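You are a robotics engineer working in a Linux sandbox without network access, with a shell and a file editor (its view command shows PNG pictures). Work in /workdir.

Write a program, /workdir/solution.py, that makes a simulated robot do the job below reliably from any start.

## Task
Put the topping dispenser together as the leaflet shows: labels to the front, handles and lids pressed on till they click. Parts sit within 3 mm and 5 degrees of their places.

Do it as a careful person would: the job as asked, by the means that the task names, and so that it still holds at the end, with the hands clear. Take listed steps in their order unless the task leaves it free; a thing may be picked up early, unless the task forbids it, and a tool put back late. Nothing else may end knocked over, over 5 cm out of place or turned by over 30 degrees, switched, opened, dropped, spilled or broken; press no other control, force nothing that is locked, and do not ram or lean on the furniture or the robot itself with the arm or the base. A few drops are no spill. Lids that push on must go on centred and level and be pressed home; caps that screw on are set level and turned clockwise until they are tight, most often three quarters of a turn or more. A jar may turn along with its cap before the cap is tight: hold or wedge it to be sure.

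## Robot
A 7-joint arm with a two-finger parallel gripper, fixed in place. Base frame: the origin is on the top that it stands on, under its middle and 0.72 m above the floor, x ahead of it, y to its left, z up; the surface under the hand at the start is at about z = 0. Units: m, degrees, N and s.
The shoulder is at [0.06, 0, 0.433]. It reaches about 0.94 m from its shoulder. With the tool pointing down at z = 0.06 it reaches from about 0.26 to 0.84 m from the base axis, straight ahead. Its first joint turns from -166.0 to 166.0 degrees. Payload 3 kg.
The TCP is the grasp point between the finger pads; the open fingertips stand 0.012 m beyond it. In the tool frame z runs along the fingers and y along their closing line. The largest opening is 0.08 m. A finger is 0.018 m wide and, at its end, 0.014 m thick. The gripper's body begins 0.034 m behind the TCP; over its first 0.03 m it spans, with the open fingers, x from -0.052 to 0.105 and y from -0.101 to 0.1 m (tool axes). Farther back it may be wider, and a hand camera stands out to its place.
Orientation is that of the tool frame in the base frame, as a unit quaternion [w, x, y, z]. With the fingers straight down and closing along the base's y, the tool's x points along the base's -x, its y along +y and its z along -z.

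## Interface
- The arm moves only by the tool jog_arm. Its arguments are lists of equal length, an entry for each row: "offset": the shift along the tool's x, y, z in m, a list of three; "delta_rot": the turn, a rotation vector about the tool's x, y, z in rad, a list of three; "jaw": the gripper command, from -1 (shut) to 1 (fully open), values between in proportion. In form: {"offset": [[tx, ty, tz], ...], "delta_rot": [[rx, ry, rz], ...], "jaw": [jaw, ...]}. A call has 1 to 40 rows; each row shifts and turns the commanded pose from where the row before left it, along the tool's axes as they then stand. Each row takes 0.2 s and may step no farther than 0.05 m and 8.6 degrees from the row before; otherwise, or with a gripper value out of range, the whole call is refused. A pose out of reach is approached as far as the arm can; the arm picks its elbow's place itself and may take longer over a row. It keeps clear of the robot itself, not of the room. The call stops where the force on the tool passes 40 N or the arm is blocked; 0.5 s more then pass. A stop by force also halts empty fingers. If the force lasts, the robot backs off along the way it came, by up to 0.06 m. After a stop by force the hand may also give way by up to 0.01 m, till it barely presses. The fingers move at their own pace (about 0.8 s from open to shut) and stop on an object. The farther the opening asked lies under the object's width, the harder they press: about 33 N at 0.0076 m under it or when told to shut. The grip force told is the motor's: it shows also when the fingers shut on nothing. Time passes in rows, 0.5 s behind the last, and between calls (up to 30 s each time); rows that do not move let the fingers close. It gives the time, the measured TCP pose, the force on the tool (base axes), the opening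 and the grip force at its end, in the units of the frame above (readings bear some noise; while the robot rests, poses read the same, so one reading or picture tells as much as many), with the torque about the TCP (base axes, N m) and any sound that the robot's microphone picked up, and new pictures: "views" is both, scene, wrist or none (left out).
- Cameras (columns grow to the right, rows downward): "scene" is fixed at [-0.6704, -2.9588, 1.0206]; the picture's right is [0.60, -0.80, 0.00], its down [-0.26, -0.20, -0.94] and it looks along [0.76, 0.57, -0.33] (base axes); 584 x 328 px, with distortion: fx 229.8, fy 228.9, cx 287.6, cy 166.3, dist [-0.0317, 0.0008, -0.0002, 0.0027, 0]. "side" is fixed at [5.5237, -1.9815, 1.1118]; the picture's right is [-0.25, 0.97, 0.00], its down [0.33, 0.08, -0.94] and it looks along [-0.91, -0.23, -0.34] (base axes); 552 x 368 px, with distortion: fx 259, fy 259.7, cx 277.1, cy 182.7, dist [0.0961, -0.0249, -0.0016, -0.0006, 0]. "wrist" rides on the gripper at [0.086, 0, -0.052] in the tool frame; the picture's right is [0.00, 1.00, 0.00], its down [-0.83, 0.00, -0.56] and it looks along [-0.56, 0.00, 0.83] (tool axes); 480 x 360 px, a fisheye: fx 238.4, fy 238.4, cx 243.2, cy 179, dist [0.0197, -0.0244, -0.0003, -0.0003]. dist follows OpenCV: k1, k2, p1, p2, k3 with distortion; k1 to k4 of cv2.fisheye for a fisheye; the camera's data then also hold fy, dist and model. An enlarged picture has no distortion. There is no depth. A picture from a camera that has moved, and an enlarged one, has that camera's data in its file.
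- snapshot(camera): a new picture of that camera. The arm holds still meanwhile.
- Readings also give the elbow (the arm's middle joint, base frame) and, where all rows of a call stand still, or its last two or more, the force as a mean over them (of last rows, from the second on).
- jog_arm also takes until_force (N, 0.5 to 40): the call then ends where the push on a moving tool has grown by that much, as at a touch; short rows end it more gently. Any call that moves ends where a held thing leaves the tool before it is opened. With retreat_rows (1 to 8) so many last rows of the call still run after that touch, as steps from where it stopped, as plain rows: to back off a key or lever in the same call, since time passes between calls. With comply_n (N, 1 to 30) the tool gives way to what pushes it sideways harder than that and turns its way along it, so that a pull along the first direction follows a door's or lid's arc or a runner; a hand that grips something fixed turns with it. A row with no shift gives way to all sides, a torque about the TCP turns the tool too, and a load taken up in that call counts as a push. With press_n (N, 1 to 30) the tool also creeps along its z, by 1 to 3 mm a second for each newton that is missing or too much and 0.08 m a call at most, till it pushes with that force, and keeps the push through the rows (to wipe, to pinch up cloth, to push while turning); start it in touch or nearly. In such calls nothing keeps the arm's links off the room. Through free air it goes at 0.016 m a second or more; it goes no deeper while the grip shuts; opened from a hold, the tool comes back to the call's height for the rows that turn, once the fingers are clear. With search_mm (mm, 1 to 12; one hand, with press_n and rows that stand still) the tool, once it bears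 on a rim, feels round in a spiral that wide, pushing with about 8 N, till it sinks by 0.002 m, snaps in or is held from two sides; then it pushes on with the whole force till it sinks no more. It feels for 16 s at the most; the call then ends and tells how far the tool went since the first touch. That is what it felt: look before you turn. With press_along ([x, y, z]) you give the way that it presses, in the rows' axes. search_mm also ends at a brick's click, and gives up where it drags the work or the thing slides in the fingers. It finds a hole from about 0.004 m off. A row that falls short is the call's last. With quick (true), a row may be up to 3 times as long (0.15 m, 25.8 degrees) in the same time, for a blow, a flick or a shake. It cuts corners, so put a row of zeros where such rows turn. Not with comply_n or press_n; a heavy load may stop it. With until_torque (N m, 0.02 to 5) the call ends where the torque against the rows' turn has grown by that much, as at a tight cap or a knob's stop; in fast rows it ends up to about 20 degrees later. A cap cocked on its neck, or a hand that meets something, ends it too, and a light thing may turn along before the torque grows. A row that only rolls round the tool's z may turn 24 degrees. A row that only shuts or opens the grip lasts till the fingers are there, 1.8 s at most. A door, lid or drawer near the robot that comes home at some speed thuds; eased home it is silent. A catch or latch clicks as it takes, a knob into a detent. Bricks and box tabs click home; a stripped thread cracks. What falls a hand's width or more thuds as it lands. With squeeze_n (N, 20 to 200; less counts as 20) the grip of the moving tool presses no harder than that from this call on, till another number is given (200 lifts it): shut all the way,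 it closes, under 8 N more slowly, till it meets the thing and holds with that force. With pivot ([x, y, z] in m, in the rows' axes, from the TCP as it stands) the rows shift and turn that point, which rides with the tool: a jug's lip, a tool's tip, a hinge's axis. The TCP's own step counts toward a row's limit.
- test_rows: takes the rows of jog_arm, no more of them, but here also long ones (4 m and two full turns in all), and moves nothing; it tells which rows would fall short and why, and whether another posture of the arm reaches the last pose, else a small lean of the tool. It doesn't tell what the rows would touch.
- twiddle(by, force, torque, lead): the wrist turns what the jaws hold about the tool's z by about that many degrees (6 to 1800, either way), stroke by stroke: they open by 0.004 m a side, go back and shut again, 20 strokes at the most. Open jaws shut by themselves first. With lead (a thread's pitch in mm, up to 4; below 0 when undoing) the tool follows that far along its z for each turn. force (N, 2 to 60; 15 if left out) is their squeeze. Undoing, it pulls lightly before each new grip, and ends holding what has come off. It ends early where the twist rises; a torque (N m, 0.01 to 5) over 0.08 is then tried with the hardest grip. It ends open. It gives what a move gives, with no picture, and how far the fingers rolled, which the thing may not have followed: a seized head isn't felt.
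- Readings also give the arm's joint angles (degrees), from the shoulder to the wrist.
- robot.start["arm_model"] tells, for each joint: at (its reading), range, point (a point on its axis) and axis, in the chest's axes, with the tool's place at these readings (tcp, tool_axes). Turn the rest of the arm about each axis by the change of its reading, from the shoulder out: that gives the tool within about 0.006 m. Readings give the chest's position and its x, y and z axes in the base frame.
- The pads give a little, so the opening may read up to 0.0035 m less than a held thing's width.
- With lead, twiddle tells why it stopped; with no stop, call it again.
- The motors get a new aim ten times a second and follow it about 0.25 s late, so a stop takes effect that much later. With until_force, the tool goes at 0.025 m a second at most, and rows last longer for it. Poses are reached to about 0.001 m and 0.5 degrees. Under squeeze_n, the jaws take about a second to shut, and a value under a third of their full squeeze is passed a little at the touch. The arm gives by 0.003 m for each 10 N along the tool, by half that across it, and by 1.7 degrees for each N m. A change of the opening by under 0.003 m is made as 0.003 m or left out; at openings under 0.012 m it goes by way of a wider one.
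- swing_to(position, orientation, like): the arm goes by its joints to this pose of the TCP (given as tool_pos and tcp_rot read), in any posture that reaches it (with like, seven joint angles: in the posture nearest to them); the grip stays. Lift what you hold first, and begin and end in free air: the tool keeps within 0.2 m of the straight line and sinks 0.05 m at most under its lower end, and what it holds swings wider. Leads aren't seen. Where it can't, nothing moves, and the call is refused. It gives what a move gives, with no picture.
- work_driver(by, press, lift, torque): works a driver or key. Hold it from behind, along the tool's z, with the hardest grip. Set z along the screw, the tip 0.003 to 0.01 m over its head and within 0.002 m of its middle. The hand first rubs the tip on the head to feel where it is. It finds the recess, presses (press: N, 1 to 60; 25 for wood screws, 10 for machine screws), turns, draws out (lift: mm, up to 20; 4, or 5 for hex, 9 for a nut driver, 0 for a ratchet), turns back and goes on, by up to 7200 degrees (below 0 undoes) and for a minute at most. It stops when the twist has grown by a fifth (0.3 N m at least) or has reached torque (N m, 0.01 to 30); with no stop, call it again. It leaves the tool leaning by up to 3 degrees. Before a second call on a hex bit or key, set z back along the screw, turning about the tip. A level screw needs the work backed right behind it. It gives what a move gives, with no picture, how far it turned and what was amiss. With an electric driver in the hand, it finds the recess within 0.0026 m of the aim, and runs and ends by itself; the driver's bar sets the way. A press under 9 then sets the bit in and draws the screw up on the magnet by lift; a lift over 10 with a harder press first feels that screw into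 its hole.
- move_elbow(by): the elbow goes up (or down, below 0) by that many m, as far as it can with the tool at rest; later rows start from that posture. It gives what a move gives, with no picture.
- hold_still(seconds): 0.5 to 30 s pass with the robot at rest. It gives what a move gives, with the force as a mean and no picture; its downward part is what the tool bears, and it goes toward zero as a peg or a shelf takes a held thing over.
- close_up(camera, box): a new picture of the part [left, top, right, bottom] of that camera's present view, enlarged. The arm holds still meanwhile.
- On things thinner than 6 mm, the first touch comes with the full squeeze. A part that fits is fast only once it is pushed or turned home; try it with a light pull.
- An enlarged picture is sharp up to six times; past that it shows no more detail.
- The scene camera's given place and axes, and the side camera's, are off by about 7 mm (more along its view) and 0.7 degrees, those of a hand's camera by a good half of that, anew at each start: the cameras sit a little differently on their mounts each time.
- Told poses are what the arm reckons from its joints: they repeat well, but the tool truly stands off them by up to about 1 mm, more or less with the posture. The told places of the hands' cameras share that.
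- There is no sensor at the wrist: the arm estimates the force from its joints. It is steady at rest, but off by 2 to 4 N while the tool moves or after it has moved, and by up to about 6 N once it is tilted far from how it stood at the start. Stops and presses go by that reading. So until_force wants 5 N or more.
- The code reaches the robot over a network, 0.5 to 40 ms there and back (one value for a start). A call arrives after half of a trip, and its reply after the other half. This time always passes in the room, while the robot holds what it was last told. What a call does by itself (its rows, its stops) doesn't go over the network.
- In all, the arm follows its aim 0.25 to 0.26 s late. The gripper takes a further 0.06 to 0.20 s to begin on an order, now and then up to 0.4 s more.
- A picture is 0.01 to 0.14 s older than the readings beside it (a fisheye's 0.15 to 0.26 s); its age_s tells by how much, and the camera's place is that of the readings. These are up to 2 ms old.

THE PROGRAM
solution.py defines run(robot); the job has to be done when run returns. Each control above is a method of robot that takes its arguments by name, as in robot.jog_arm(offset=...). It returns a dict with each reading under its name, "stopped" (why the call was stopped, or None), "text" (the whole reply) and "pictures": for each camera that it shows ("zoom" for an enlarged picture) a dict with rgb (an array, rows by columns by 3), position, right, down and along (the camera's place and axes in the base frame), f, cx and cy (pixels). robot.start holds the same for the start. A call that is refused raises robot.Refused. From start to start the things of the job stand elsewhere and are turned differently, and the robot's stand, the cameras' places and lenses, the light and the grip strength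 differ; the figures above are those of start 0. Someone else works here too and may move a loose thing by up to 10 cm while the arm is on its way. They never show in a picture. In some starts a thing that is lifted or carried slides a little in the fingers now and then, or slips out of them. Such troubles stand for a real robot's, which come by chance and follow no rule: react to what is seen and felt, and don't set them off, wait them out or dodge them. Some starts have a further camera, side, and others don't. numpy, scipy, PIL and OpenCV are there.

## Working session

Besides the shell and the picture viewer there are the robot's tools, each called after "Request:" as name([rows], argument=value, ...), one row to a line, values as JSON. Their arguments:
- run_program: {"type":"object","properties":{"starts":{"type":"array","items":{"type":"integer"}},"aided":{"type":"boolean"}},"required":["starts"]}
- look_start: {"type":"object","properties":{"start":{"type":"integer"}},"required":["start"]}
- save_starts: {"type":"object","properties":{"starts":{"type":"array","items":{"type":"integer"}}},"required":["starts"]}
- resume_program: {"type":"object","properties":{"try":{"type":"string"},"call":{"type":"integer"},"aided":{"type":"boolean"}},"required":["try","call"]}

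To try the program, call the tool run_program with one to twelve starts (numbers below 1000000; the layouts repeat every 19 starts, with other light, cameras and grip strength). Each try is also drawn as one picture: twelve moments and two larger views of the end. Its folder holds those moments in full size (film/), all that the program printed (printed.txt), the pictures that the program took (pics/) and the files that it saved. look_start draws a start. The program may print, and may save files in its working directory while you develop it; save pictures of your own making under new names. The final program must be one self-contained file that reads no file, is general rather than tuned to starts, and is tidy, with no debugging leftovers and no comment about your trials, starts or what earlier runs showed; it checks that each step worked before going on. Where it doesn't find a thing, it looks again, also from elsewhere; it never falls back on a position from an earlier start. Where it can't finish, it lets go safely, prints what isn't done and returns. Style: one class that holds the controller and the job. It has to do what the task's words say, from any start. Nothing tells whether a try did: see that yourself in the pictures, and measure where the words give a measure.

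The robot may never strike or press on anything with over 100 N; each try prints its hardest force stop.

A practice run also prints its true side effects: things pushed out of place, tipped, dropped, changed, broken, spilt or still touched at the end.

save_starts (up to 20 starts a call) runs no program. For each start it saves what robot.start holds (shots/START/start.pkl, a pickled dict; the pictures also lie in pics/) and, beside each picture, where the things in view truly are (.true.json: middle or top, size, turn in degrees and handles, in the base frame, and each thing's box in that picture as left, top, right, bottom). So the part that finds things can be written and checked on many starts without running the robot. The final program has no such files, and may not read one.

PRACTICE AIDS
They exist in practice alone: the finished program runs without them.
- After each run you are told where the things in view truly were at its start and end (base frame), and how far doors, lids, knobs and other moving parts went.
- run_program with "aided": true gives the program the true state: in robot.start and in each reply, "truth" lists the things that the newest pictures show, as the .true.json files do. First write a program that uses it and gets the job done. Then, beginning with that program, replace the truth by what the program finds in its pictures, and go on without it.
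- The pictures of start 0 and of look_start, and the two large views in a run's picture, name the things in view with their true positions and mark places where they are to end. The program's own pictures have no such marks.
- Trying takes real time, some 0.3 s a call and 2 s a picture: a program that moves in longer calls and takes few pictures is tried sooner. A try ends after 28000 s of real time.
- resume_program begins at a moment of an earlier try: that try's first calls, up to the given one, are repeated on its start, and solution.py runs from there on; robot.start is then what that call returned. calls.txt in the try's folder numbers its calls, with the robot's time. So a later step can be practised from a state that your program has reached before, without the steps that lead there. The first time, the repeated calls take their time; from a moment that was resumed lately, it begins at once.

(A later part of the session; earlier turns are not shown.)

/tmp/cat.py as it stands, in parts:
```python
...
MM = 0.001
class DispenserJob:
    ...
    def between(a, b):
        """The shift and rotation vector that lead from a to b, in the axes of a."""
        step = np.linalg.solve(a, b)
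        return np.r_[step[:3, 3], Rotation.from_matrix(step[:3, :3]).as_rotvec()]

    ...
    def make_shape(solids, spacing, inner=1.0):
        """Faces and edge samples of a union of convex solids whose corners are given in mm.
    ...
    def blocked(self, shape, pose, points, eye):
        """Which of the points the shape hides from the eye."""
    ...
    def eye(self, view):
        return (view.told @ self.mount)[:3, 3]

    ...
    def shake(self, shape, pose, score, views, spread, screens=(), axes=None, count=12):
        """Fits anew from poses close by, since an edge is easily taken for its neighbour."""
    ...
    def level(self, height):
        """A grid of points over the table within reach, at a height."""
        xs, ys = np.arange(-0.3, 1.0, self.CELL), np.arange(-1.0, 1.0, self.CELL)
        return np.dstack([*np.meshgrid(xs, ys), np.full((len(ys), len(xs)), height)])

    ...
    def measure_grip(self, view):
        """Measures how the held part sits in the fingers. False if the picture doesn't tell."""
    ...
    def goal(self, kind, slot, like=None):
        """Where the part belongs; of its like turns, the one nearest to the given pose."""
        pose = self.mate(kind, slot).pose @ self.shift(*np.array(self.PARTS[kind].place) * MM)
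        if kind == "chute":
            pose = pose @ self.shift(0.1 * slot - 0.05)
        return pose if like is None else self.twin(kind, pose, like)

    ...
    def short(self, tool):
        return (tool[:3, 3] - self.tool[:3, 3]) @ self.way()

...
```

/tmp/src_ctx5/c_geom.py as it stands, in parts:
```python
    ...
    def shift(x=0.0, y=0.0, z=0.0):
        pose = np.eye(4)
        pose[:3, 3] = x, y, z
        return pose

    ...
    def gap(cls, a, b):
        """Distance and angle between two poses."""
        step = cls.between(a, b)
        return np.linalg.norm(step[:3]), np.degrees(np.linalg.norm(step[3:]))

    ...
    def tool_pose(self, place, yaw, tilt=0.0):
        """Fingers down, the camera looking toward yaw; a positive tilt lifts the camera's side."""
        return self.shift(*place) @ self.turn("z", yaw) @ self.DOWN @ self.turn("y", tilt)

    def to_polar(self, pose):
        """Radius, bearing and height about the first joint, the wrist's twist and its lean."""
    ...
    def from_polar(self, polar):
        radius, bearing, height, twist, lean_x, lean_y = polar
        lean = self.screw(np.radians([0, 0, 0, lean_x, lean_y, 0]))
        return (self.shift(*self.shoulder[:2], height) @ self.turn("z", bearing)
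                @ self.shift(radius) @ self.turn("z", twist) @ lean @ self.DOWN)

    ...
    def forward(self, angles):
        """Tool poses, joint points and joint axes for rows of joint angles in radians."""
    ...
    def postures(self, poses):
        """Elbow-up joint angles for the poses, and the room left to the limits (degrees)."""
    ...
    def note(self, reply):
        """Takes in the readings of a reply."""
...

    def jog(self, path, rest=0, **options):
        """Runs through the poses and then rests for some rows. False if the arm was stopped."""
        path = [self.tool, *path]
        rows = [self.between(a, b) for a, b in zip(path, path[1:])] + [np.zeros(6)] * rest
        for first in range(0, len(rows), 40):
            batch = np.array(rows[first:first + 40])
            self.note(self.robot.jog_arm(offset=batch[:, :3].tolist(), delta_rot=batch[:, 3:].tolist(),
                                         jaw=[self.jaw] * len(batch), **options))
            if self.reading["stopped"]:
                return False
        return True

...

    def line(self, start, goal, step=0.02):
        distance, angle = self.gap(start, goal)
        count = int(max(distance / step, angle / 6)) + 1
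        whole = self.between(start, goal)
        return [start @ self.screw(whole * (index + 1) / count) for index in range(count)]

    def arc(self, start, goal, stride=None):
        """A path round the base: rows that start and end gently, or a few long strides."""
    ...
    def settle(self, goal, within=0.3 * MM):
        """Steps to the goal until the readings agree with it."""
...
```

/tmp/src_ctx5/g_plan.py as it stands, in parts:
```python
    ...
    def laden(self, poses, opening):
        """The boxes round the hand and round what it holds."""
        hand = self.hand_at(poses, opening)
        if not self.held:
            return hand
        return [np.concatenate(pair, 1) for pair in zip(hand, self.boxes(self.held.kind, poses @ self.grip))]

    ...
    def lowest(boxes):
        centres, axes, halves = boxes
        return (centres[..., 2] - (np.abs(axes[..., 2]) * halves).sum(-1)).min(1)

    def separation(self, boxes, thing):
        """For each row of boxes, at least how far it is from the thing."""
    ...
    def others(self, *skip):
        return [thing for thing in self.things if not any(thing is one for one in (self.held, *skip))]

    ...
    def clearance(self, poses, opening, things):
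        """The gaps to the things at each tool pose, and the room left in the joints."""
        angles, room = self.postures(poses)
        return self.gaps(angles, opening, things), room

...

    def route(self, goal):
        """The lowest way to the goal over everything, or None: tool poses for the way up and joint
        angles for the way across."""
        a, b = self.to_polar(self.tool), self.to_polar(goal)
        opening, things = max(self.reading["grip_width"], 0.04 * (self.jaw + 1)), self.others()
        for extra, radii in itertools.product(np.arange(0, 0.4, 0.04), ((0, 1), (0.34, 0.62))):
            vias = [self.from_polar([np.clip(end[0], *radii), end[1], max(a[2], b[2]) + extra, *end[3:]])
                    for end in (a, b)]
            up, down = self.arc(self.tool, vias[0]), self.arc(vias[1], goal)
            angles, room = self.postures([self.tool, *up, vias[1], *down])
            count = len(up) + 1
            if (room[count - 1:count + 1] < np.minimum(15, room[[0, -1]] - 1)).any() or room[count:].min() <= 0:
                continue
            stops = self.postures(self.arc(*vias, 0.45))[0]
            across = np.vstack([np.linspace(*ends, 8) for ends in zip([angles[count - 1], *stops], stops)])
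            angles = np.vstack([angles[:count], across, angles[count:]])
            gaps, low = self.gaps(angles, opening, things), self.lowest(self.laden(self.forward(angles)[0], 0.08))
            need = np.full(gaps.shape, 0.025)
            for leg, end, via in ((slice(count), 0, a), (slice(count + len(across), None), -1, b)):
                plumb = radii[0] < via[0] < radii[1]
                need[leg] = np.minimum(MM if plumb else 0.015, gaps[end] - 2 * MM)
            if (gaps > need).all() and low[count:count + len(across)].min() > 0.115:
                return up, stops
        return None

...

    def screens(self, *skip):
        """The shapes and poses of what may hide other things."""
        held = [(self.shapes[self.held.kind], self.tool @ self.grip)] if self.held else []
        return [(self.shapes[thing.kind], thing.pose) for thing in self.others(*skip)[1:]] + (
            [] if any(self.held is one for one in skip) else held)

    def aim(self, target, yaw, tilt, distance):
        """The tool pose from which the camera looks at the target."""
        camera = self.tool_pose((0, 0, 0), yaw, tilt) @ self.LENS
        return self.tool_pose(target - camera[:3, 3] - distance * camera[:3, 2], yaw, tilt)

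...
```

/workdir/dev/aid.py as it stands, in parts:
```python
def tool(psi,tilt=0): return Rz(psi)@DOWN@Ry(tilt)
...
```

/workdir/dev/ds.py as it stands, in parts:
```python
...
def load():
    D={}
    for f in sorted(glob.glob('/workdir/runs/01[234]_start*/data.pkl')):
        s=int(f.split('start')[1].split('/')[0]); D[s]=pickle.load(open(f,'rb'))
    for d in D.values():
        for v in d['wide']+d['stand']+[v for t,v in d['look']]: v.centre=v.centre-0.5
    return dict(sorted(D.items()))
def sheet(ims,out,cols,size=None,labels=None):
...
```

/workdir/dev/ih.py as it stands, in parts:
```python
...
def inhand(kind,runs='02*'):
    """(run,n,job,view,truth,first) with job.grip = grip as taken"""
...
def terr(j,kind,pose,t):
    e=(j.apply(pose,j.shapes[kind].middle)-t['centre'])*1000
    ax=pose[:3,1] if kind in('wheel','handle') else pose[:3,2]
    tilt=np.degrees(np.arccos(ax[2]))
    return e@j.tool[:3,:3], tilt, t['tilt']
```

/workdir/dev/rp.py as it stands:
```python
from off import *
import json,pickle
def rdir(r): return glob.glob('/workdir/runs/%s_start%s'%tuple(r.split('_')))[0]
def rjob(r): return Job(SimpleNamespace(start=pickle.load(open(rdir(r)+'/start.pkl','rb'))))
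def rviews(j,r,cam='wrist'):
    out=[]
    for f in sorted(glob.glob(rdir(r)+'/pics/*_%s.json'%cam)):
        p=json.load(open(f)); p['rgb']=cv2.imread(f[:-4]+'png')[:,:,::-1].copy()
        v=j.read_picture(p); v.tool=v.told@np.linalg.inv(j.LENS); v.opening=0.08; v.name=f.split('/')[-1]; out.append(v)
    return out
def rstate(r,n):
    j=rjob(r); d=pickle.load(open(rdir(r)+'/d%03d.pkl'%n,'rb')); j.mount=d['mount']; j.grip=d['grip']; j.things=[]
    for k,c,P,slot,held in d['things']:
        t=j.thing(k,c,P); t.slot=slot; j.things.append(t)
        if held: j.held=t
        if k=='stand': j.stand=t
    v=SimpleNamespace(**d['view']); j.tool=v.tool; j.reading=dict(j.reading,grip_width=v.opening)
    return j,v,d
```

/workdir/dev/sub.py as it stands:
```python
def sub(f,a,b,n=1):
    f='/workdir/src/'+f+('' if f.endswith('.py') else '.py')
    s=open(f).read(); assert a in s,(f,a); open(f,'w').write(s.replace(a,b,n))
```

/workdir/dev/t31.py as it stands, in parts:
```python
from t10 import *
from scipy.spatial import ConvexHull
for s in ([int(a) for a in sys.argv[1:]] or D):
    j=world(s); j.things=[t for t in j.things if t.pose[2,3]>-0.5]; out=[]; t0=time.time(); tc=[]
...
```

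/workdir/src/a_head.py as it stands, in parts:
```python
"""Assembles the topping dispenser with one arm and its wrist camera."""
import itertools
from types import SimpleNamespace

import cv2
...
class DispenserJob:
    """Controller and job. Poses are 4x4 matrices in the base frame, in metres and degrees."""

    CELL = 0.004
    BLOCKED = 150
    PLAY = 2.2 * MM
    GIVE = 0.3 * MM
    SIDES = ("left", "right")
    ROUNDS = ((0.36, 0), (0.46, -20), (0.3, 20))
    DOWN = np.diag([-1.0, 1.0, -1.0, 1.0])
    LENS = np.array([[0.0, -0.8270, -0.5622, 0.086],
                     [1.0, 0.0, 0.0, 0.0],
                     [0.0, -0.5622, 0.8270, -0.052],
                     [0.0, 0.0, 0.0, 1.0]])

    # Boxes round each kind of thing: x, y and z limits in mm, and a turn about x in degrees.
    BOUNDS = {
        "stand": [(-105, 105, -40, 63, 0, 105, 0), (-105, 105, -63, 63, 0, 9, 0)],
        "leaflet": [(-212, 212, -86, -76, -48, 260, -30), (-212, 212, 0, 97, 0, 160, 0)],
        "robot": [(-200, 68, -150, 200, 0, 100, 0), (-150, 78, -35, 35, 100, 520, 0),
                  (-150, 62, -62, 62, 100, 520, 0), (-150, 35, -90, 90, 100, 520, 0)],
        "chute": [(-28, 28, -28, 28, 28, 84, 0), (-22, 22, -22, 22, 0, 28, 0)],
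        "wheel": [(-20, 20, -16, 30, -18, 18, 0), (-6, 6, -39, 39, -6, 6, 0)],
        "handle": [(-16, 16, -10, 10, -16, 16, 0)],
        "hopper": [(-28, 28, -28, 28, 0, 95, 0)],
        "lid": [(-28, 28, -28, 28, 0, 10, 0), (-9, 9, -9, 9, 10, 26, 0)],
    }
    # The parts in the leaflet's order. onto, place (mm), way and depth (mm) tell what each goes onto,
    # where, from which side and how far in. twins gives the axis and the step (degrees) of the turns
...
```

```bash
cd /workdir && python3 - <<'E'
import sys; sys.path.insert(0,'dev')
from sub import sub
sub('d_shapes','''"wheel": self.make_shape(wheel, 3),''','''"wheel": self.make_shape(wheel, 3, 0.4),''')
E
cat > dev/t38.py <<'E'
from ih import *
kind='wheel'
for r,n,j,v,t,cnt in inhand(kind,sys.argv[1]):
    if r in('020_0','020_3') or cnt>1: continue
    if abs((np.degrees(np.arctan2(*(j.tool@j.grip)[[1,0],0]))-t['yaw']+180)%360-180)>90: continue
    g0=j.grip; P0=j.tool@g0; e0,_,_=terr(j,kind,P0,t)
    j.last_agree=0; j.measure_grip(v); e,tilt,tt=terr(j,kind,j.tool@j.grip,t)
    d=j.between(g0,j.grip); tcp=np.linalg.inv(g0)[:3,3]*1000; tcp1=np.linalg.inv(j.grip)[:3,3]*1000
    ax=g0[:3,1]
    print('%-7s %2d side %+d tilt %3.0f tcp0 %s dy %4.1f pitch %4.1f | err along: expected %4.1f fit %4.1f  %.2f'%(r,n,np.sign(ax[0]),np.degrees(np.arcsin(ax[2])),tcp[1:].round(1),tcp[1]-tcp1[1],np.degrees(d[3]),e0@ax,e@ax,j.last_agree))
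E
export OMP_NUM_THREADS=1; (python3 dev/t38.py '020*' > /tmp/w.txt 2>&1 &  python3 dev/t38.py '022*'; wait) > /tmp/w2.txt; cat /tmp/w.txt /tmp/w2.txt | sort -k4,4 -k6,6n
```

```text
020_6   67 side +1 tilt -10 tcp0 [6.5 0.4] dy -0.4 pitch -0.3 | err along: expected  1.9 fit  1.5  0.65
022_0   45 side +1 tilt -10 tcp0 [ 6.2 -0.5] dy -0.3 pitch -0.8 | err along: expected  1.6 fit  1.3  0.63
022_14  32 side +1 tilt -10 tcp0 [38.6 -0.1] dy -2.3 pitch -0.5 | err along: expected  1.8 fit -0.4  0.69
022_6   31 side +1 tilt -10 tcp0 [7.3 0.1] dy  0.2 pitch -0.7 | err along: expected  1.6 fit  1.8  0.70
022_2   29 side +1 tilt  -1 tcp0 [7.1 0.3] dy -0.6 pitch -0.4 | err along: expected  1.3 fit  0.7  0.69
020_12  28 side +1 tilt   0 tcp0 [-40.5   5.1] dy -0.3 pitch  0.1 | err along: expected  1.2 fit  0.9  0.69
020_12  33 side +1 tilt  -0 tcp0 [-39.3   5.8] dy -0.3 pitch  0.0 | err along: expected  1.0 fit  0.7  0.64
020_13  26 side +1 tilt  -0 tcp0 [-35.9   0. ] dy -0.1 pitch -0.1 | err along: expected  0.7 fit  0.6  0.76
020_13  31 side +1 tilt  -0 tcp0 [-38.   6.] dy  1.2 pitch -0.4 | err along: expected -0.6 fit  0.5  0.75
020_2   32 side +1 tilt  -0 tcp0 [-39.4   4.8] dy -0.2 pitch -0.3 | err along: expected  0.6 fit  0.5  0.74
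020_2   37 side +1 tilt   0 tcp0 [7.8 1.6] dy  0.6 pitch  1.4 | err along: expected  1.0 fit  1.6  0.62
020_2   40 side +1 tilt   0 tcp0 [-40.    4.9] dy -0.3 pitch -0.2 | err along: expected  1.2 fit  0.9  0.73
020_6   70 side +1 tilt   0 tcp0 [-40.8   4.5] dy  0.1 pitch  0.4 | err along: expected  0.8 fit  1.0  0.65
020_9   27 side +1 tilt  -0 tcp0 [-39.6   4. ] dy  0.2 pitch  0.2 | err along: expected -0.1 fit  0.2  0.72
020_9   32 side +1 tilt   0 tcp0 [-39.8   4.4] dy  0.6 pitch -0.2 | err along: expected -0.3 fit  0.3  0.75
022_0   48 side +1 tilt  -0 tcp0 [-39.8   5.2] dy  0.1 pitch -0.1 | err along: expected  0.3 fit  0.4  0.67
022_10  23 side +1 tilt  -0 tcp0 [-40.   5.] dy -0.8 pitch -0.2 | err along: expected  1.0 fit  0.2  0.73
022_10  28 side +1 tilt  -0 tcp0 [-39.5   5.1] dy -0.5 pitch -0.5 | err along: expected  0.8 fit  0.3  0.75
022_11  26 side +1 tilt   0 tcp0 [-39.    4.5] dy -0.1 pitch -0.1 | err along: expected -0.6 fit -0.7  0.65
022_11  34 side +1 tilt  -0 tcp0 [-40.6   4.7] dy  0.6 pitch -0.3 | err along: expected -0.1 fit  0.5  0.68
022_14  24 side +1 tilt   0 tcp0 [7.4 0.2] dy -0.2 pitch -1.0 | err along: expected -0.1 fit -0.3  0.72
022_14  27 side +1 tilt   0 tcp0 [-39.7   4.9] dy  1.8 pitch -0.6 | err along: expected  0.2 fit  1.9  0.74
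022_14  35 side +1 tilt   0 tcp0 [-37.8   0.7] dy  0.9 pitch -0.5 | err along: expected  1.2 fit  2.1  0.74
022_2   24 side +1 tilt  -0 tcp0 [-39.9   5. ] dy  0.2 pitch -1.1 | err along: expected  0.9 fit  1.0  0.74
022_4   38 side +1 tilt   0 tcp0 [-39.    6.4] dy  0.0 pitch  0.2 | err along: expected -0.3 fit -0.3  0.70
022_5   28 side +1 tilt  -0 tcp0 [39.2  0.1] dy  0.2 pitch -0.7 | err along: expected  0.7 fit  0.8  0.66
022_5   31 side +1 tilt   0 tcp0 [-40.2   5.2] dy -1.0 pitch -0.7 | err along: expected  1.3 fit  0.3  0.76
022_6   34 side +1 tilt   0 tcp0 [-36.8   0.9] dy  0.3 pitch -1.1 | err along: expected  1.1 fit  1.3  0.72
022_7   31 side +1 tilt   0 tcp0 [39.  -0.5] dy -6.0 pitch  4.4 | err along: expected  1.0 fit -5.2  0.51
022_18  31 side +1 tilt  10 tcp0 [-39.2   5.6] dy  0.5 pitch -1.5 | err along: expected  0.4 fit  0.8  0.77
022_18  37 side +1 tilt  10 tcp0 [-39.3   5.4] dy  1.1 pitch -3.3 | err along: expected  0.1 fit  0.8  0.78
022_4   23 side +1 tilt  10 tcp0 [-36.8   0.4] dy  3.2 pitch -7.2 | err along: expected -0.9 fit  0.6  0.84
022_4   30 side +1 tilt  10 tcp0 [-37.8   1.5] dy -0.1 pitch -0.5 | err along: expected  0.1 fit -0.1  0.72
022_4   35 side +1 tilt  10 tcp0 [7.7 0.5] dy -0.1 pitch -1.1 | err along: expected  0.6 fit  0.5  0.64
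022_8   31 side +1 tilt  10 tcp0 [-39.3   5. ] dy  0.7 pitch  0.9 | err along: expected -0.6 fit  0.2  0.72
020_1   23 side +1 tilt  20 tcp0 [-39.6   5.2] dy  1.9 pitch -7.5 | err along: expected  0.1 fit  1.1  0.83
020_1   31 side +1 tilt  20 tcp0 [-39.7   4.7] dy  0.8 pitch -3.2 | err along: expected  0.3 fit  0.8  0.80
020_1   49 side +1 tilt  20 tcp0 [-40.1   4.8] dy  0.8 pitch -4.4 | err along: expected -0.1 fit  0.3  0.82
020_1   57 side +1 tilt  20 tcp0 [-39.3   4.9] dy  2.3 pitch -9.2 | err along: expected -0.2 fit  0.9  0.81
020_1   67 side +1 tilt  20 tcp0 [-39.5   4.4] dy  0.3 pitch  0.2 | err along: expected -0.6 fit -0.3  0.80
020_1   75 side +1 tilt  20 tcp0 [-39.6   4.9] dy  0.8 pitch -2.5 | err along: expected -0.1 fit  0.6  0.80
020_1   83 side +1 tilt  20 tcp0 [-39.4   4.8] dy  0.8 pitch -2.7 | err along: expected  0.1 fit  0.6  0.80
020_1   91 side +1 tilt  20 tcp0 [-39.6   4.6] dy  0.3 pitch -0.0 | err along: expected  0.8 fit  1.1  0.79
020_1   99 side +1 tilt  20 tcp0 [-40.5   5.3] dy  0.3 pitch  0.2 | err along: expected  0.2 fit  0.5  0.81
020_6   26 side +1 tilt  20 tcp0 [-40.1   4.2] dy  1.8 pitch -0.5 | err along: expected -1.0 fit  0.8  0.82
020_6   34 side +1 tilt  20 tcp0 [-40.1   4. ] dy  0.5 pitch  0.7 | err along: expected  0.8 fit  1.4  0.80
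020_6   44 side +1 tilt  20 tcp0 [-40.1   5. ] dy  0.5 pitch  0.2 | err along: expected  0.3 fit  0.8  0.81
020_7   38 side +1 tilt  20 tcp0 [-39.2   5.4] dy  0.3 pitch  0.2 | err along: expected  0.4 fit  0.7  0.82
020_7   48 side +1 tilt  20 tcp0 [-39.2   5.3] dy  0.3 pitch  0.5 | err along: expected  0.2 fit  0.6  0.77
020_7   53 side +1 tilt  20 tcp0 [-39.    4.7] dy  0.4 pitch -0.6 | err along: expected  0.5 fit  0.9  0.80
020_7   61 side +1 tilt  20 tcp0 [-39.3   4.7] dy  0.3 pitch -4.7 | err along: expected  0.8 fit  0.7  0.79
020_7   71 side +1 tilt  20 tcp0 [-40.    4.1] dy  0.5 pitch -2.5 | err along: expected  0.2 fit  0.4  0.78
022_6   26 side +1 tilt  20 tcp0 [-40.1   4.9] dy  0.9 pitch -0.9 | err along: expected -0.1 fit  0.7  0.79
022_7   23 side +1 tilt  20 tcp0 [-40.1   5.3] dy  0.4 pitch -0.8 | err along: expected  0.5 fit  0.8  0.82
022_8   36 side +1 tilt  20 tcp0 [-36.8   1.2] dy  0.3 pitch -0.9 | err along: expected -0.8 fit -0.6  0.81
020_1   39 side +1 tilt  30 tcp0 [-39.6   4.6] dy  3.4 pitch -4.4 | err along: expected -1.2 fit  2.3  0.51
022_5   23 side +1 tilt  30 tcp0 [-39.8   4.9] dy  2.5 pitch  0.0 | err along: expected -2.6 fit -0.2  0.89
022_0   40 side -1 tilt -10 tcp0 [-40.1   4.2] dy -0.3 pitch -1.0 | err along: expected -0.7 fit -1.1  0.71
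022_18  43 side -1 tilt -10 tcp0 [-39.9   5.3] dy  1.9 pitch -0.9 | err along: expected -1.6 fit  0.1  0.61
022_18  54 side -1 tilt -10 tcp0 [-39.    5.1] dy  0.5 pitch  0.5 | err along: expected -2.0 fit -1.5  0.65
022_2   32 side -1 tilt  -0 tcp0 [-38.6   4.6] dy  1.0 pitch  0.3 | err along: expected -1.3 fit -0.3  0.71
022_7   34 side -1 tilt   0 tcp0 [-35.1   0.3] dy  2.3 pitch  0.5 | err along: expected -3.4 fit -1.1  0.78
022_8   39 side -1 tilt   0 tcp0 [-39.8   5.9] dy  2.3 pitch -2.5 | err along: expected -0.8 fit  1.3  0.76
022_8   52 side -1 tilt  -0 tcp0 [-39.5   5. ] dy  2.5 pitch -0.7 | err along: expected -1.3 fit  1.1  0.77
022_18  51 side -1 tilt  20 tcp0 [-35.8   1.3] dy  4.1 pitch -5.9 | err along: expected -1.2 fit  2.7  0.75
```

```bash
cd /workdir && python3 - <<'E'
import glob,re,collections
R=collections.defaultdict(list)
for f in sorted(glob.glob('runs/022_start*/log.txt')):
    kind=None;n=0;s=f.split('/')[1][9:]
    for l in open(f):
        w=l.split()
        if len(w)<3: continue
        if w[2]=='PLAN': kind=w[5]; n=0
        if w[2]=='push': n+=1
        if w[2]=='seated': R[kind].append('%s:%d'%(s,n) if n!=1 else '.')
        if w[2]=='ERROR' and "doesn't go" in l: R[kind].append(s+':FAIL')
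for k,v in R.items(): print(k,len(v),' '.join(v))
E
grep -h -E " push |press" runs/022_start{2,5,10,11,14}/log.txt | grep -E "snap|press" | cut -c11-130 | head -60; tail -n1 runs/022_start{2,5,10,11,14}/log.txt | cut -c1-60
```

```text
chute 23 . . . . . . . . . . . . . . . . . . . . . . .
wheel 25 . . . . . . . . 18:FAIL . . . . . . . . . . . . . 8:FAIL 8:FAIL .
handle 17 . . . . . . . . . . . 4:3 . . . . .
hopper 10 10:2 . . . . . . . . .
lid 10 . . 11:2 . . . . . . .
push -1.19 [0 1.20 0.3 -0.4 0.2 0.4] [-3.96 -0.86 -0.14] snap T[-0 -0.8 -0.5] y-0.8 t89 rel[49.60 -37.50 131.00] 1
press [-4.17 -2.20 -0.39]
press [0.28 -0.5 3.75]
press [-1.04 -0.93 7.45]
press [-0.46 -2.13 9.96]
press [-1.14 -1.05 14.92]
press [-1.98 -1.38 17.66]
press [-3.69 -2.58 21.40]
press [-0.59 -1.75 4.50]
press [-1.42 -2.67 7.72]
press [-1.82 -3.44 10.41]
press [-2.46 -4.61 15.57]
press [-1.92 -4.31 17.63]
press [-2.34 -5.86 21.38]
push -1.03 [-0.3 1.00 1.00 -0.4 0 0.2] [3.07 1.93 -0.6] snap T[-1.20 0.4 -0.4] y0.3 t90 rel[-50.40 -37.20 132.00] -180
push -1.06 [-0.3 1.10 1.20 -0.3 0.2 -0.2] [2.33 2.73 -1.46] snap T[-1.20 -1.00 0.4] y-2.1 t90 rel[51.00 -37.50 131.00] 2
press [-0.89 1.30 5.17]
press [-1.62 1.70 8.88]
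press [-0.62 0.25 11.54]
press [-0.73 0.55 13.46]
press [0.1 0.98 1.90]
press [-0.52 -0.74 7.32]
press [-0.91 0.11 9.22]
press [-1.07 -1.41 14.22]
press [0.38 -1.61 16.52]
press [-0.57 -2.43 19.35]
push 8.01 [-0.2 -8.00 0.5 0 -0 0.1] [1.80 0.7 -1.50] snap T[0 -0.8 -0.5] y0.1 t90 rel[-49.70 -37.60 131.00] -1
push 3.25 [-0.2 -3.30 0.9 -0.1 -0 -0.1] [2.20 2.90 -0.9] snap T[0.1 -0.8 -0.1] y-0.2 t90 rel[50.10 -37.70 131.00] -180
press [0.89 1.80 2.34]
press [-1.08 1.30 7.99]
press [0.04 1.93 9.99]
press [-1.10 0.7 15.73]
press [-1.92 -0.09 18.85]
press [-3.17 -1.37 24.39]
press [-4.57 -2.57 26.12]
press [-0.88 0 3.25]
press [-2.10 -1.46 8.91]
press [-1.26 -0.37 10.69]
press [-2.57 -1.92 14.27]
push -1.47 [-0.2 1.50 0.5 0.3 -0.2 -0.4] [2.82 1.32 -0.45] snap T[-0.9 -1.20 0.6] y0.9 t90 rel[-49.80 -37.70 130.00] -1
press [3.37 -1.08 3.22]
press [1.62 0.52 3.16]
press [1.59 0.67 5.37]
press [-1.03 0.52 9.16]
press [-0.63 1.28 11.36]
press [-1.51 -0.18 15.82]
press [-2.11 -1.16 18.55]
press [-2.44 -2.83 22.70]
press [-0.6 -1.16 5.51]
press [-1.28 -1.30 8.02]
press [-1.93 -1.53 10.12]
press [-2.72 -2.63 11.91]
push 2.02 [-0.3 -2.00 1.40 -0.5 -0.3 0.3] [-0.1 0.2 -0.4] snap T[-0.3 -0.5 -0.6] y0.1 t89 rel[-49.80 -37.20 132.00] 0
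push -0.76 [0.2 0.8 0.5 -0.3 -0.5 -0.1] [3.46 -1.68 0.89] snap T[-2.40 0.9 -0.6] y3.8 t90 rel[51.20 -37.90 131.00] 176
press [-1.32 -1.29 4.15]
press [-0.98 -3.71 10.16]
press [-2.50 -2.96 12.60]
press [-3.33 -3.26 18.48]
press [-4.22 -3.84 21.61]
press [-5.29 -3.71 25.73]
==> runs/022_start2/log.txt <==
 999  782    pic 72

==> runs/022_start5/log.txt <==
 987  762    pic 71

==> runs/022_start10/log.txt <==
 981  752    pic 71

==> runs/022_start11/log.txt <==
1122  887    pic 79

==> runs/022_start14/log.txt <==
1223 1003    pic 88
```

```bash
cd /workdir && awk '$2>=1070 && $2<=1215' runs/022_start8/log.txt | cut -c6-150 | head -30; python3 - <<'E'
import sys; sys.path.insert(0,'dev')
from rp import *
import os
j=rjob('022_8'); vs=rviews(j,'022_8'); print(len(vs),[v.name for v in vs[-12:]])
n=max(int(f[-7:-4]) for f in glob.glob('runs/022_start8/d???.pkl')); j2,v,d=rstate('022_8',n)
print([t for t in d['truth'] if 'green' in t['name'] or 'lid' in t['name'] or 'stand' in t['name']])
sheet([v.rgb[::-1,::-1] for v in vs[-10:] if v.told[1,3]>0.15][:4],'/tmp/a.png',2,720)
E
```

```text
1072   * None stopped in row 8: the held thing left the tool; the commanded pose is now the measured one [-1.90 -1.00 -0.7]
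1072 ERROR hopper 0 the arm was stopped
1073 DROPPED hopper
1075 missing
1105 swing off [-30.00 -0 -0 109.00 -0 91.00 -1.00] (-44.80 -0.2 14.90 108.70 -0.4 91.10 -1.00)
1116 study hopper 0.298 0.734
1116    pic 83
1116 found hopper green 0.278 T[-214.70 131.20 -5.00] y32.2 t81
1120 study hopper 0.121 0
1120    pic 84
1120 found hopper green 0.219 T[-31.40 76.00 -5.00] y-16.1 t81
1120 ERROR hopper 0 no hopper is to be seen
1125 missing
1166 study hopper 0.307 0.748
1166    pic 85
1166 found hopper green 0.226 T[-207.10 131.90 -5.00] y40.6 t81
1166 ERROR hopper 0 no hopper is to be seen
1171 missing
1175 REFUSED it found no way there; nothing moved
1210 study hopper 0.29 0.703
1210    pic 86
1210 found hopper green 0.307 T[-212.80 127.40 -5.00] y37.3 t81
1210 ERROR hopper 0 no hopper is to be seen
1215 missing
87 ['874_wrist.json', '877_wrist.json', '889_wrist.json', '892_wrist.json', '895_wrist.json', '898_wrist.json', '901_wrist.json', '917_wrist.json', '920_wrist.json', '923_wrist.json', '926_wrist.json', '929_wrist.json']
[{'name': 'dispenser stand', 'centre': [0.309, 0.514, 0.053], 'size': [0.21, 0.126, 0.105], 'yaw': 2.0, 'tilt': 0, 'foot_top_z': [0.0, 0.105]}, {'name': 'green hopper', 'centre': [0.455, 0.544, 0.033], 'size': [0.056, 0.056, 0.095], 'yaw': 50.0, 'tilt': 81, 'foot_top_z': [-0.002, 0.068]}, {'name': 'hopper lid', 'centre': [0.362, -0.037, 0.013], 'size': [0.056, 0.056, 0.026], 'yaw': -33.0, 'tilt': 0, 'foot_top_z': [0.0, 0.026]}]
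```

View /tmp/a.png

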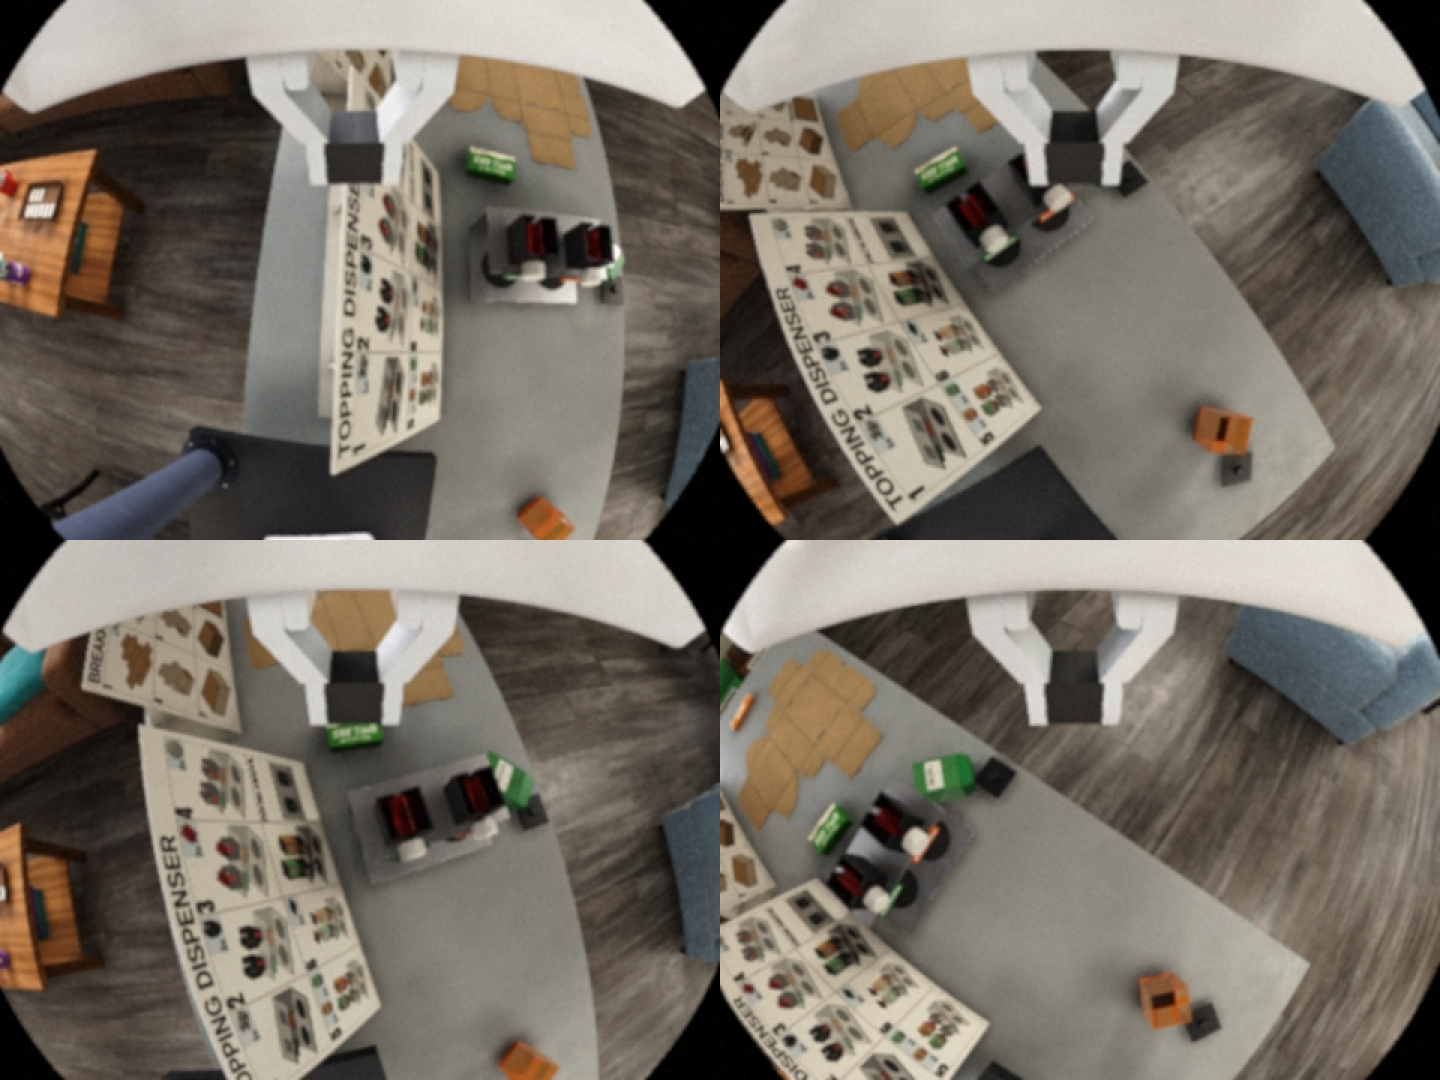

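```bash
cd /workdir && grep -n -B12 -A3 "passed its limit" runs/022_start4/log.txt | grep -v " pic " | cut -c10-170 | head -40; grep -h "study" runs/022_start*/log.txt | awk '{k=$4; a=$5; t=$6; getline n; print k,a,t}' >/dev/null; python3 - <<'E'
import glob,re,numpy as np,collections
R=collections.defaultdict(lambda:([],[]))
for f in sorted(glob.glob('runs/02[012]_start*/log.txt')):
    last=None
    for l in open(f):
        w=l.split()
        if len(w)>4 and w[2]=='study': last=(w[3],float(w[4]),float(w[5]))
        if len(w)>4 and w[2]=='found' and last:
            m=re.search(r'T\[([^\]]*)\]',l); e=np.linalg.norm(np.array(m[1].split(),float)) if m else 999
            R[last[0]][int(e>25)].append((last[1],last[2])); last=None
for k,(t,p) in R.items():
    t=np.array(t); print(k,'true',len(t),'agree lowest',np.sort(t[:,0])[:5],'tint',np.sort(t[:,1])[:3],'| phantom',len(p),sorted([x for x in p if x[1]>0.4])[-5:])
E
```

```text
 540   * None stopped in row 13: the held thing left the tool; the commanded pose is now the measured on [2.20 -1.80 0.7]
 540 ERROR handle 1 the arm was stopped
 541   * thud None [0.25 -0.91 1.69]
 541 DROPPED handle
 544 missing
 549 REFUSED it found no way there; nothing moved
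 592 study handle 0.12 0.656
 592 found handle white 0.737 T[-691.70 -616.80 6.10] y78.9 t0
 607 study handle 0.275 0.622
 607 found handle white 0.565 T[-328.60 672.60 6.10] y-10.7 t0
 612   * None stopped in row 4: the force on the tool passed its limit at 54 N (the readings are from af [1.70 -2.50 7.40]
 612 ERROR handle 1 the arm was stopped
 616 PLAN handle 1 hopper move 0 29.70 [0.533 27.71 0.08 152.29 0 0]
 629 look hopper 0.866 [-0.1 0.3 -0.1 0 0 -0] T[-1.70 0.6 -1.90] y-0.1 t0
hopper true 57 agree lowest [0.411 0.426 0.436 0.495 0.554] tint [0.871 1.    1.   ] | phantom 83 [(0.387, 1.0), (0.388, 0.908), (0.424, 0.871), (0.427, 0.451), (0.427, 0.565)]
wheel true 58 agree lowest [0.512 0.566 0.591 0.653 0.668] tint [1. 1. 1.] | phantom 0 []
chute true 55 agree lowest [0.392 0.502 0.509 0.536 0.537] tint [1. 1. 1.] | phantom 37 [(0.27, 1.0), (0.278, 1.0), (0.3, 1.0), (0.306, 1.0), (0.315, 1.0)]
lid true 44 agree lowest [0.547 0.581 0.614 0.633 0.665] tint [1. 1. 1.] | phantom 2 []
handle true 46 agree lowest [0.49  0.512 0.535 0.672 0.745] tint [1. 1. 1.] | phantom 79 [(0.158, 0.491), (0.16, 0.726), (0.167, 0.552), (0.193, 0.555), (0.275, 0.622)]
```

```bash
cd /workdir && python3 - <<'E'
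import pickle
out=pickle.load(open('runs/023_start17/reach.pkl','rb'))
for z,tw,lx,ly,r in out:
    if not r.get('would fall short'): print({k:v for k,v in r.items() if k!='truth'}); break
E
python3 - <<'E'
import sys; sys.path.insert(0,'dev')
from sub import sub
s=open('src/g_plan.py').read()
i=s.index('    def route(self, goal):'); k=s.index('    def screens(self, *skip):')
s=s[:i]+'''    def opening(self):
        return self.width if self.held else max(self.reading["grip_width"], 0.04 * (self.jaw + 1))

    def inside(self, places):
        """How far the places lie inside the area that the things were found on, and so on the table."""
        return -(places[..., :2] @ self.table[:, :2].T + self.table[:, 2]).max(-1)

    def high_way(self, goal):
        """The lowest way to the goal over everything, or None: tool poses for the way up and joint
        angles for the way across."""
        a, b = self.to_polar(self.tool), self.to_polar(goal)
        for extra, radii in itertools.product(np.arange(0, 0.4, 0.04), ((0, 1), (0.34, 0.62))):
            vias = [self.from_polar([np.clip(end[0], *radii), end[1], max(a[2], b[2]) + extra, *end[3:]])
                    for end in (a, b)]
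            up, down = self.arc(self.tool, vias[0]), self.arc(vias[1], goal)
            angles, room = self.postures([self.tool, *up, vias[1], *down])
            count = len(up) + 1
            if (room[count - 1:count + 1] < np.minimum(15, room[[0, -1]] - 1)).any() or room[count:].min() <= 0:
                continue
            stops = self.postures(self.arc(*vias, 0.45))[0]
            across = np.vstack([np.linspace(*ends, 8) for ends in zip([angles[count - 1], *stops], stops)])
            angles = np.vstack([angles[:count], across, angles[count:]])
            gaps = self.gaps(angles, self.opening(), self.others())
            need = np.full(gaps.shape, 0.025)
            for leg, end, via in ((slice(count), 0, a), (slice(count + len(across), None), -1, b)):
                plumb = radii[0] < via[0] < radii[1]
                need[leg] = np.minimum(MM if plumb else 0.015, gaps[end] - 2 * MM)
            if (gaps > need).all() and self.lowest(self.laden(self.forward(across)[0], 0.08)).min() > 0.115:
                return up, stops
        return None

    def swing(self, angles):
        """Goes by the joints, which keeps the elbow from wandering off to a side."""
        pose = self.forward(angles[None])[0][0]
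        x, y, z, w = Rotation.from_matrix(pose[:3, :3]).as_quat().tolist()
        try:
            self.note(self.robot.swing_to(position=pose[:3, 3].tolist(), orientation=[w, x, y, z],
                                          like=np.degrees(angles).tolist()))
        except self.robot.Refused as error:
            self.log("REFUSED", error)  #D
            self.jog(self.arc(self.tool, pose), rest=2)
        if self.reading["stopped"]:
            raise RuntimeError("the arm was stopped")

    def fly(self, goal):
        """Goes to the goal through the free air over everything. False if it doesn't get there."""
        way = self.high_way(goal)
        if way is None:
            self.log("NO ROUTE", self.to_polar(self.tool), self.to_polar(goal))  #D
            return False
        up, stops = way
        if self.gap(self.tool, up[-1])[0] > 3 * MM and not self.move(up):
            return False
        if np.abs(np.degrees(self.postures([self.tool])[0][0]) - self.reading["joint angles"]).max() > 25:
            higher = self.shift(z=np.clip(0.42 - self.tool[2, 3], 0, 0.08)) @ self.tool
            self.move(self.line(self.tool, higher))
            self.swing(self.postures([higher])[0][0])
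        for angles in stops:
            self.swing(angles)
        return self.move(self.arc(self.tool, goal), rest=3)

    def headroom(self, poses, goal):
        """The poses, each as low as the hand and its load may pass there on their way to the goal."""
        def gaps(tools):
            boxes = self.laden(tools, self.opening())
            return np.array([self.lowest(boxes), *(self.separation(boxes, thing) for thing in self.others()[1:])]).T

        ends = np.array([self.tool, goal])
        away = np.linalg.norm(poses[:, None, :2, 3] - ends[:, :2, 3], axis=2, keepdims=True)
        margins = (gaps(ends) + 0.2 * away).min(1).clip(8 * MM, 0.02)
        poses = poses.copy()
        poses[:, 2, 3] = 0.45
        for step in 0.22 / 2 ** np.arange(7):
            poses[gaps(self.shift(z=-step) @ poses).__gt__(margins).all(1), 2, 3] -= step
        poses[[0, -1], 2, 3] = np.maximum(poses[[0, -1], 2, 3], ends[:, 2, 3])
        return poses

    def trace(self, stations, goal):
        """Tool poses for the rows of a slow way through the stations, as low as can be."""
        polar = [self.to_polar(self.tool)]
        for station in stations[1:]:
            count = max(abs(station[3:] - polar[-1][3:]).max() / 8, 2)
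            polar += list(np.linspace(polar[-1], station, int(count) + 1)[1:])
        poses = self.headroom(np.array([self.from_polar(row) for row in polar]), goal)
        heights, order = ndimage.maximum_filter1d(poses[:, 2, 3], 3), np.arange(len(poses))
        poses[:, 2, 3] = (heights - 0.05 * np.abs(order - order[:, None])).max(1)
        return [row for ends in zip([self.tool, *poses], [*poses, goal]) for row in self.line(*ends, self.CREEP)]

    def snag(self, way):
        """The first pose on the way at which the arm would touch something or fall short, or None."""
        way = way[::-len(way) // 40][::-1]
        close = self.clearance(way, self.opening(), self.others()[1:])[0].min(1) < 2 * MM
        if close.any():
            return way[close.argmax()]
        reply = self.robot.test_rows(**self.rows([self.tool, *way]))
        self.log("test", reply["text"][:150])  #D
        row = re.search(r"row (\\d+)", reply.get("would fall short") or "")
        return way[int(row[1]) - 1] if row else None

    def low_way(self, goal):
        """Tool poses for a way to the goal on which a part that slips out falls least far, or None."""
        start, end = self.to_polar(self.tool), self.to_polar(goal)
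        places = np.vstack([self.tool[:3, 3], self.level(0)[::7, ::7].reshape(-1, 3), goal[:3, 3]])[:, :2]
        away = np.linalg.norm(places[:, None] - places[[0, -1]], axis=2)
        near = away.sum(1) < away[0, 1] + 0.22
        places, away = places[near], away[near] + 1e-6
        x, y = (places - self.shoulder[:2]).T
        polar = start + away[:, :1] / away.sum(1, keepdims=True) * (end - start)
        polar[-1] = end
        polar[:, 0], polar[:, 1] = np.hypot(x, y), np.degrees(np.arctan2(y, x))
        poses = self.headroom(np.array([self.from_polar(row) for row in polar]), goal)
        gaps, room = self.clearance(poses, self.opening(), self.others())
        costs = (0.03 + self.lowest(self.laden(poses, self.opening())) + 2 * (0.03 - self.inside(places)).clip(0)
                 + 0.02 * (10 - room).clip(0) + (room < 0) + 3 * (gaps[:, 0] < 0.015) + 3 * (gaps.min(1) < 2 * MM))
        lengths = cdist(poses[:, :3, 3], poses[:, :3, 3]) * (cdist(places, places) < 0.042)
        for _ in range(5):
            before = dijkstra(lengths * (costs + costs[:, None]), indices=len(places) - 1, return_predecessors=True)[1]
            stations = [0]
            while before[stations[-1]] >= 0:
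                stations.append(before[stations[-1]])
            way = self.trace(polar[stations], goal)
            snag = self.snag(way)
            if snag is None:
                return way
            self.log("snag", self.to_polar(snag))  #D
            costs += 3 * (np.linalg.norm(places - snag[:2, 3], axis=1) < 0.035)
        return None

    def creep(self, goal):
        """Goes to the goal slowly and low, between the things. False if it doesn't get there."""
        way = self.low_way(goal)
        self.log("creep", None if way is None else (len(way), np.array([pose[2, 3] for pose in way[::4]]) * 100 // 1))  #D
        return way is not None and self.move(way, rest=3)

    def perch(self, pose):
        """For a low pose close to the robot, where the arm can't rise, a pose farther out and over everything."""
        radius, bearing, height, twist = self.to_polar(pose)[:4]
        return self.from_polar([0.37, bearing, 0.33, twist, 0, 0]) if radius < 0.3 and height < 0.27 else None

    def travel(self, goal):
        """Brings the hand to the goal. False if there is no way."""
        leave, enter = self.perch(self.tool), self.perch(goal)
        if self.held:
            return self.creep(goal) or self.fly(goal)
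        if leave is not None:
            self.creep(leave)
        return enter is not None and self.fly(enter) and self.creep(goal) or self.fly(goal)

    def go(self, goal):
        if not (self.travel(goal) and self.settle(goal, 2 * MM)):
            raise RuntimeError("the arm can't get there")

'''+s[k:]
s=s.replace('poses[gaps(self.shift(z=-step) @ poses).__gt__(margins).all(1), 2, 3] -= step','poses[(gaps(self.shift(z=-step) @ poses) > margins).all(1), 2, 3] -= step')
i=s.index('    def aim(self, target')
s=s[:i]+'''    def aim(self, target, yaw, tilt, height):
        """The tool pose at that height from which the camera looks at the target."""
        camera = self.tool_pose((0, 0, height), yaw, tilt) @ self.LENS
        spot = camera[:3, 3] + camera[:3, 2] * (target[2] - camera[2, 3]) / camera[2, 2]
        return self.tool_pose(target - spot + (0, 0, height), yaw, tilt)

    def face(self, target, yaw=None, tilt=12, skip=(), normal=None):
        """Brings the camera to where it sees the target from above all that may stand about: looking about
        toward yaw if that is given, and from the front if it is a surface with a normal. False if it can't."""
        options = np.array(list(itertools.product(range(0, 360, 20), (-10, 0, 12, 25, 40), (0.3, 0.35, 0.42))))
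        poses = [self.aim(target, *option) for option in options]
        gaps, room = self.clearance(poses, 0.08, self.others())
        twists = np.array([self.to_polar(pose)[3] for pose in [self.tool, *poses]])
        turns = np.abs(twists[1:] - twists[0]) / 6 if yaw is None else np.abs((options[:, 0] - yaw + 180) % 360 - 180)
        costs = turns + np.abs(options[:, 1] - tilt) + 200 * options[:, 2] + 3 * np.maximum(0, 25 - room)
        usable = (gaps.min(1) > 0.035) & (room > 14)
        near = target + 0.02 * np.vstack([np.eye(3), -np.eye(3)[:2]])
        if normal is not None:
            usable &= (np.array(poses) @ self.LENS)[:, :3, 2] @ normal < -0.24
            near -= np.outer((near - target) @ normal, normal)
            near = np.vstack([near, target - (0, 0, 0.014)])
        order = np.flatnonzero(usable)[np.argsort(costs[usable])]
        eyes = (np.array(poses) @ self.LENS)[order, :3, 3]
        hidden = [np.any([self.blocked(*screen, near, eye) for screen in self.screens(*skip)], 0).sum() for eye in eyes]
        ranks = sorted(np.flatnonzero(np.less(hidden, 1 if normal is not None else 3)), key=hidden.__getitem__)
        return any(self.travel(poses[order[rank]]) for rank in ranks[:6])
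'''
open('src/g_plan.py','w').write(s)

sub('a_head','import itertools\n','import itertools\nimport re\n')
sub('a_head','from scipy.spatial import ConvexHull\n','from scipy.sparse.csgraph import dijkstra\nfrom scipy.spatial import ConvexHull\nfrom scipy.spatial.distance import cdist\n')
sub('a_head','    BLOCKED = 150\n','    CREEP = 0.015\n    BLOCKED = 150\n')
sub('a_head','''[(-200, 68, -150, 200, 0, 100, 0), (-150, 78, -35, 35, 100, 520, 0),
''','''[(-200, 60, -150, 200, 0, 20, 0), (-160, 68, -105, 105, 0, 100, 0), (-150, 78, -35, 35, 100, 520, 0),
''')
s=open('src/c_geom.py').read()
i=s.index('    def jog(self'); k=s.index('    def line(self')
s=s[:i]+'''    def rows(self, path):
        """The rows that lead from the first of the poses through the others."""
        steps = np.array([self.between(a, b) for a, b in zip(path, path[1:])])
        return {"offset": steps[:, :3].tolist(), "delta_rot": steps[:, 3:].tolist(), "jaw": [self.jaw] * len(steps)}

    def jog(self, path, rest=0, **options):
        """Runs through the poses and then rests for some rows. False if the arm was stopped or fell short."""
        path = [self.tool, *path]
        path += path[-1:] * rest
        for first in range(0, len(path) - 1, 40):
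            batch = path[first:first + 41]
            self.note(self.robot.jog_arm(**self.rows(batch), **options))
            if self.reading["stopped"] or self.gap(self.tool, batch[-1])[0] > 0.02:
                if not self.reading["stopped"]: self.log("SHORT", self.gap(self.tool, batch[-1]), self.to_polar(self.tool), self.reading["text"][:200])  #D
                return False
        return True

    def move(self, path, rest=0):
        """Like jog, but a stop is an error."""
        arrived = self.jog(path, rest)
        if self.reading["stopped"]:
            raise RuntimeError("the arm was stopped")
        return arrived

'''+s[k:]
open('src/c_geom.py','w').write(s)
E
```

```text
{'stopped': None, 'text': 'every row is in reach', 'every row is in reach': ''}
```

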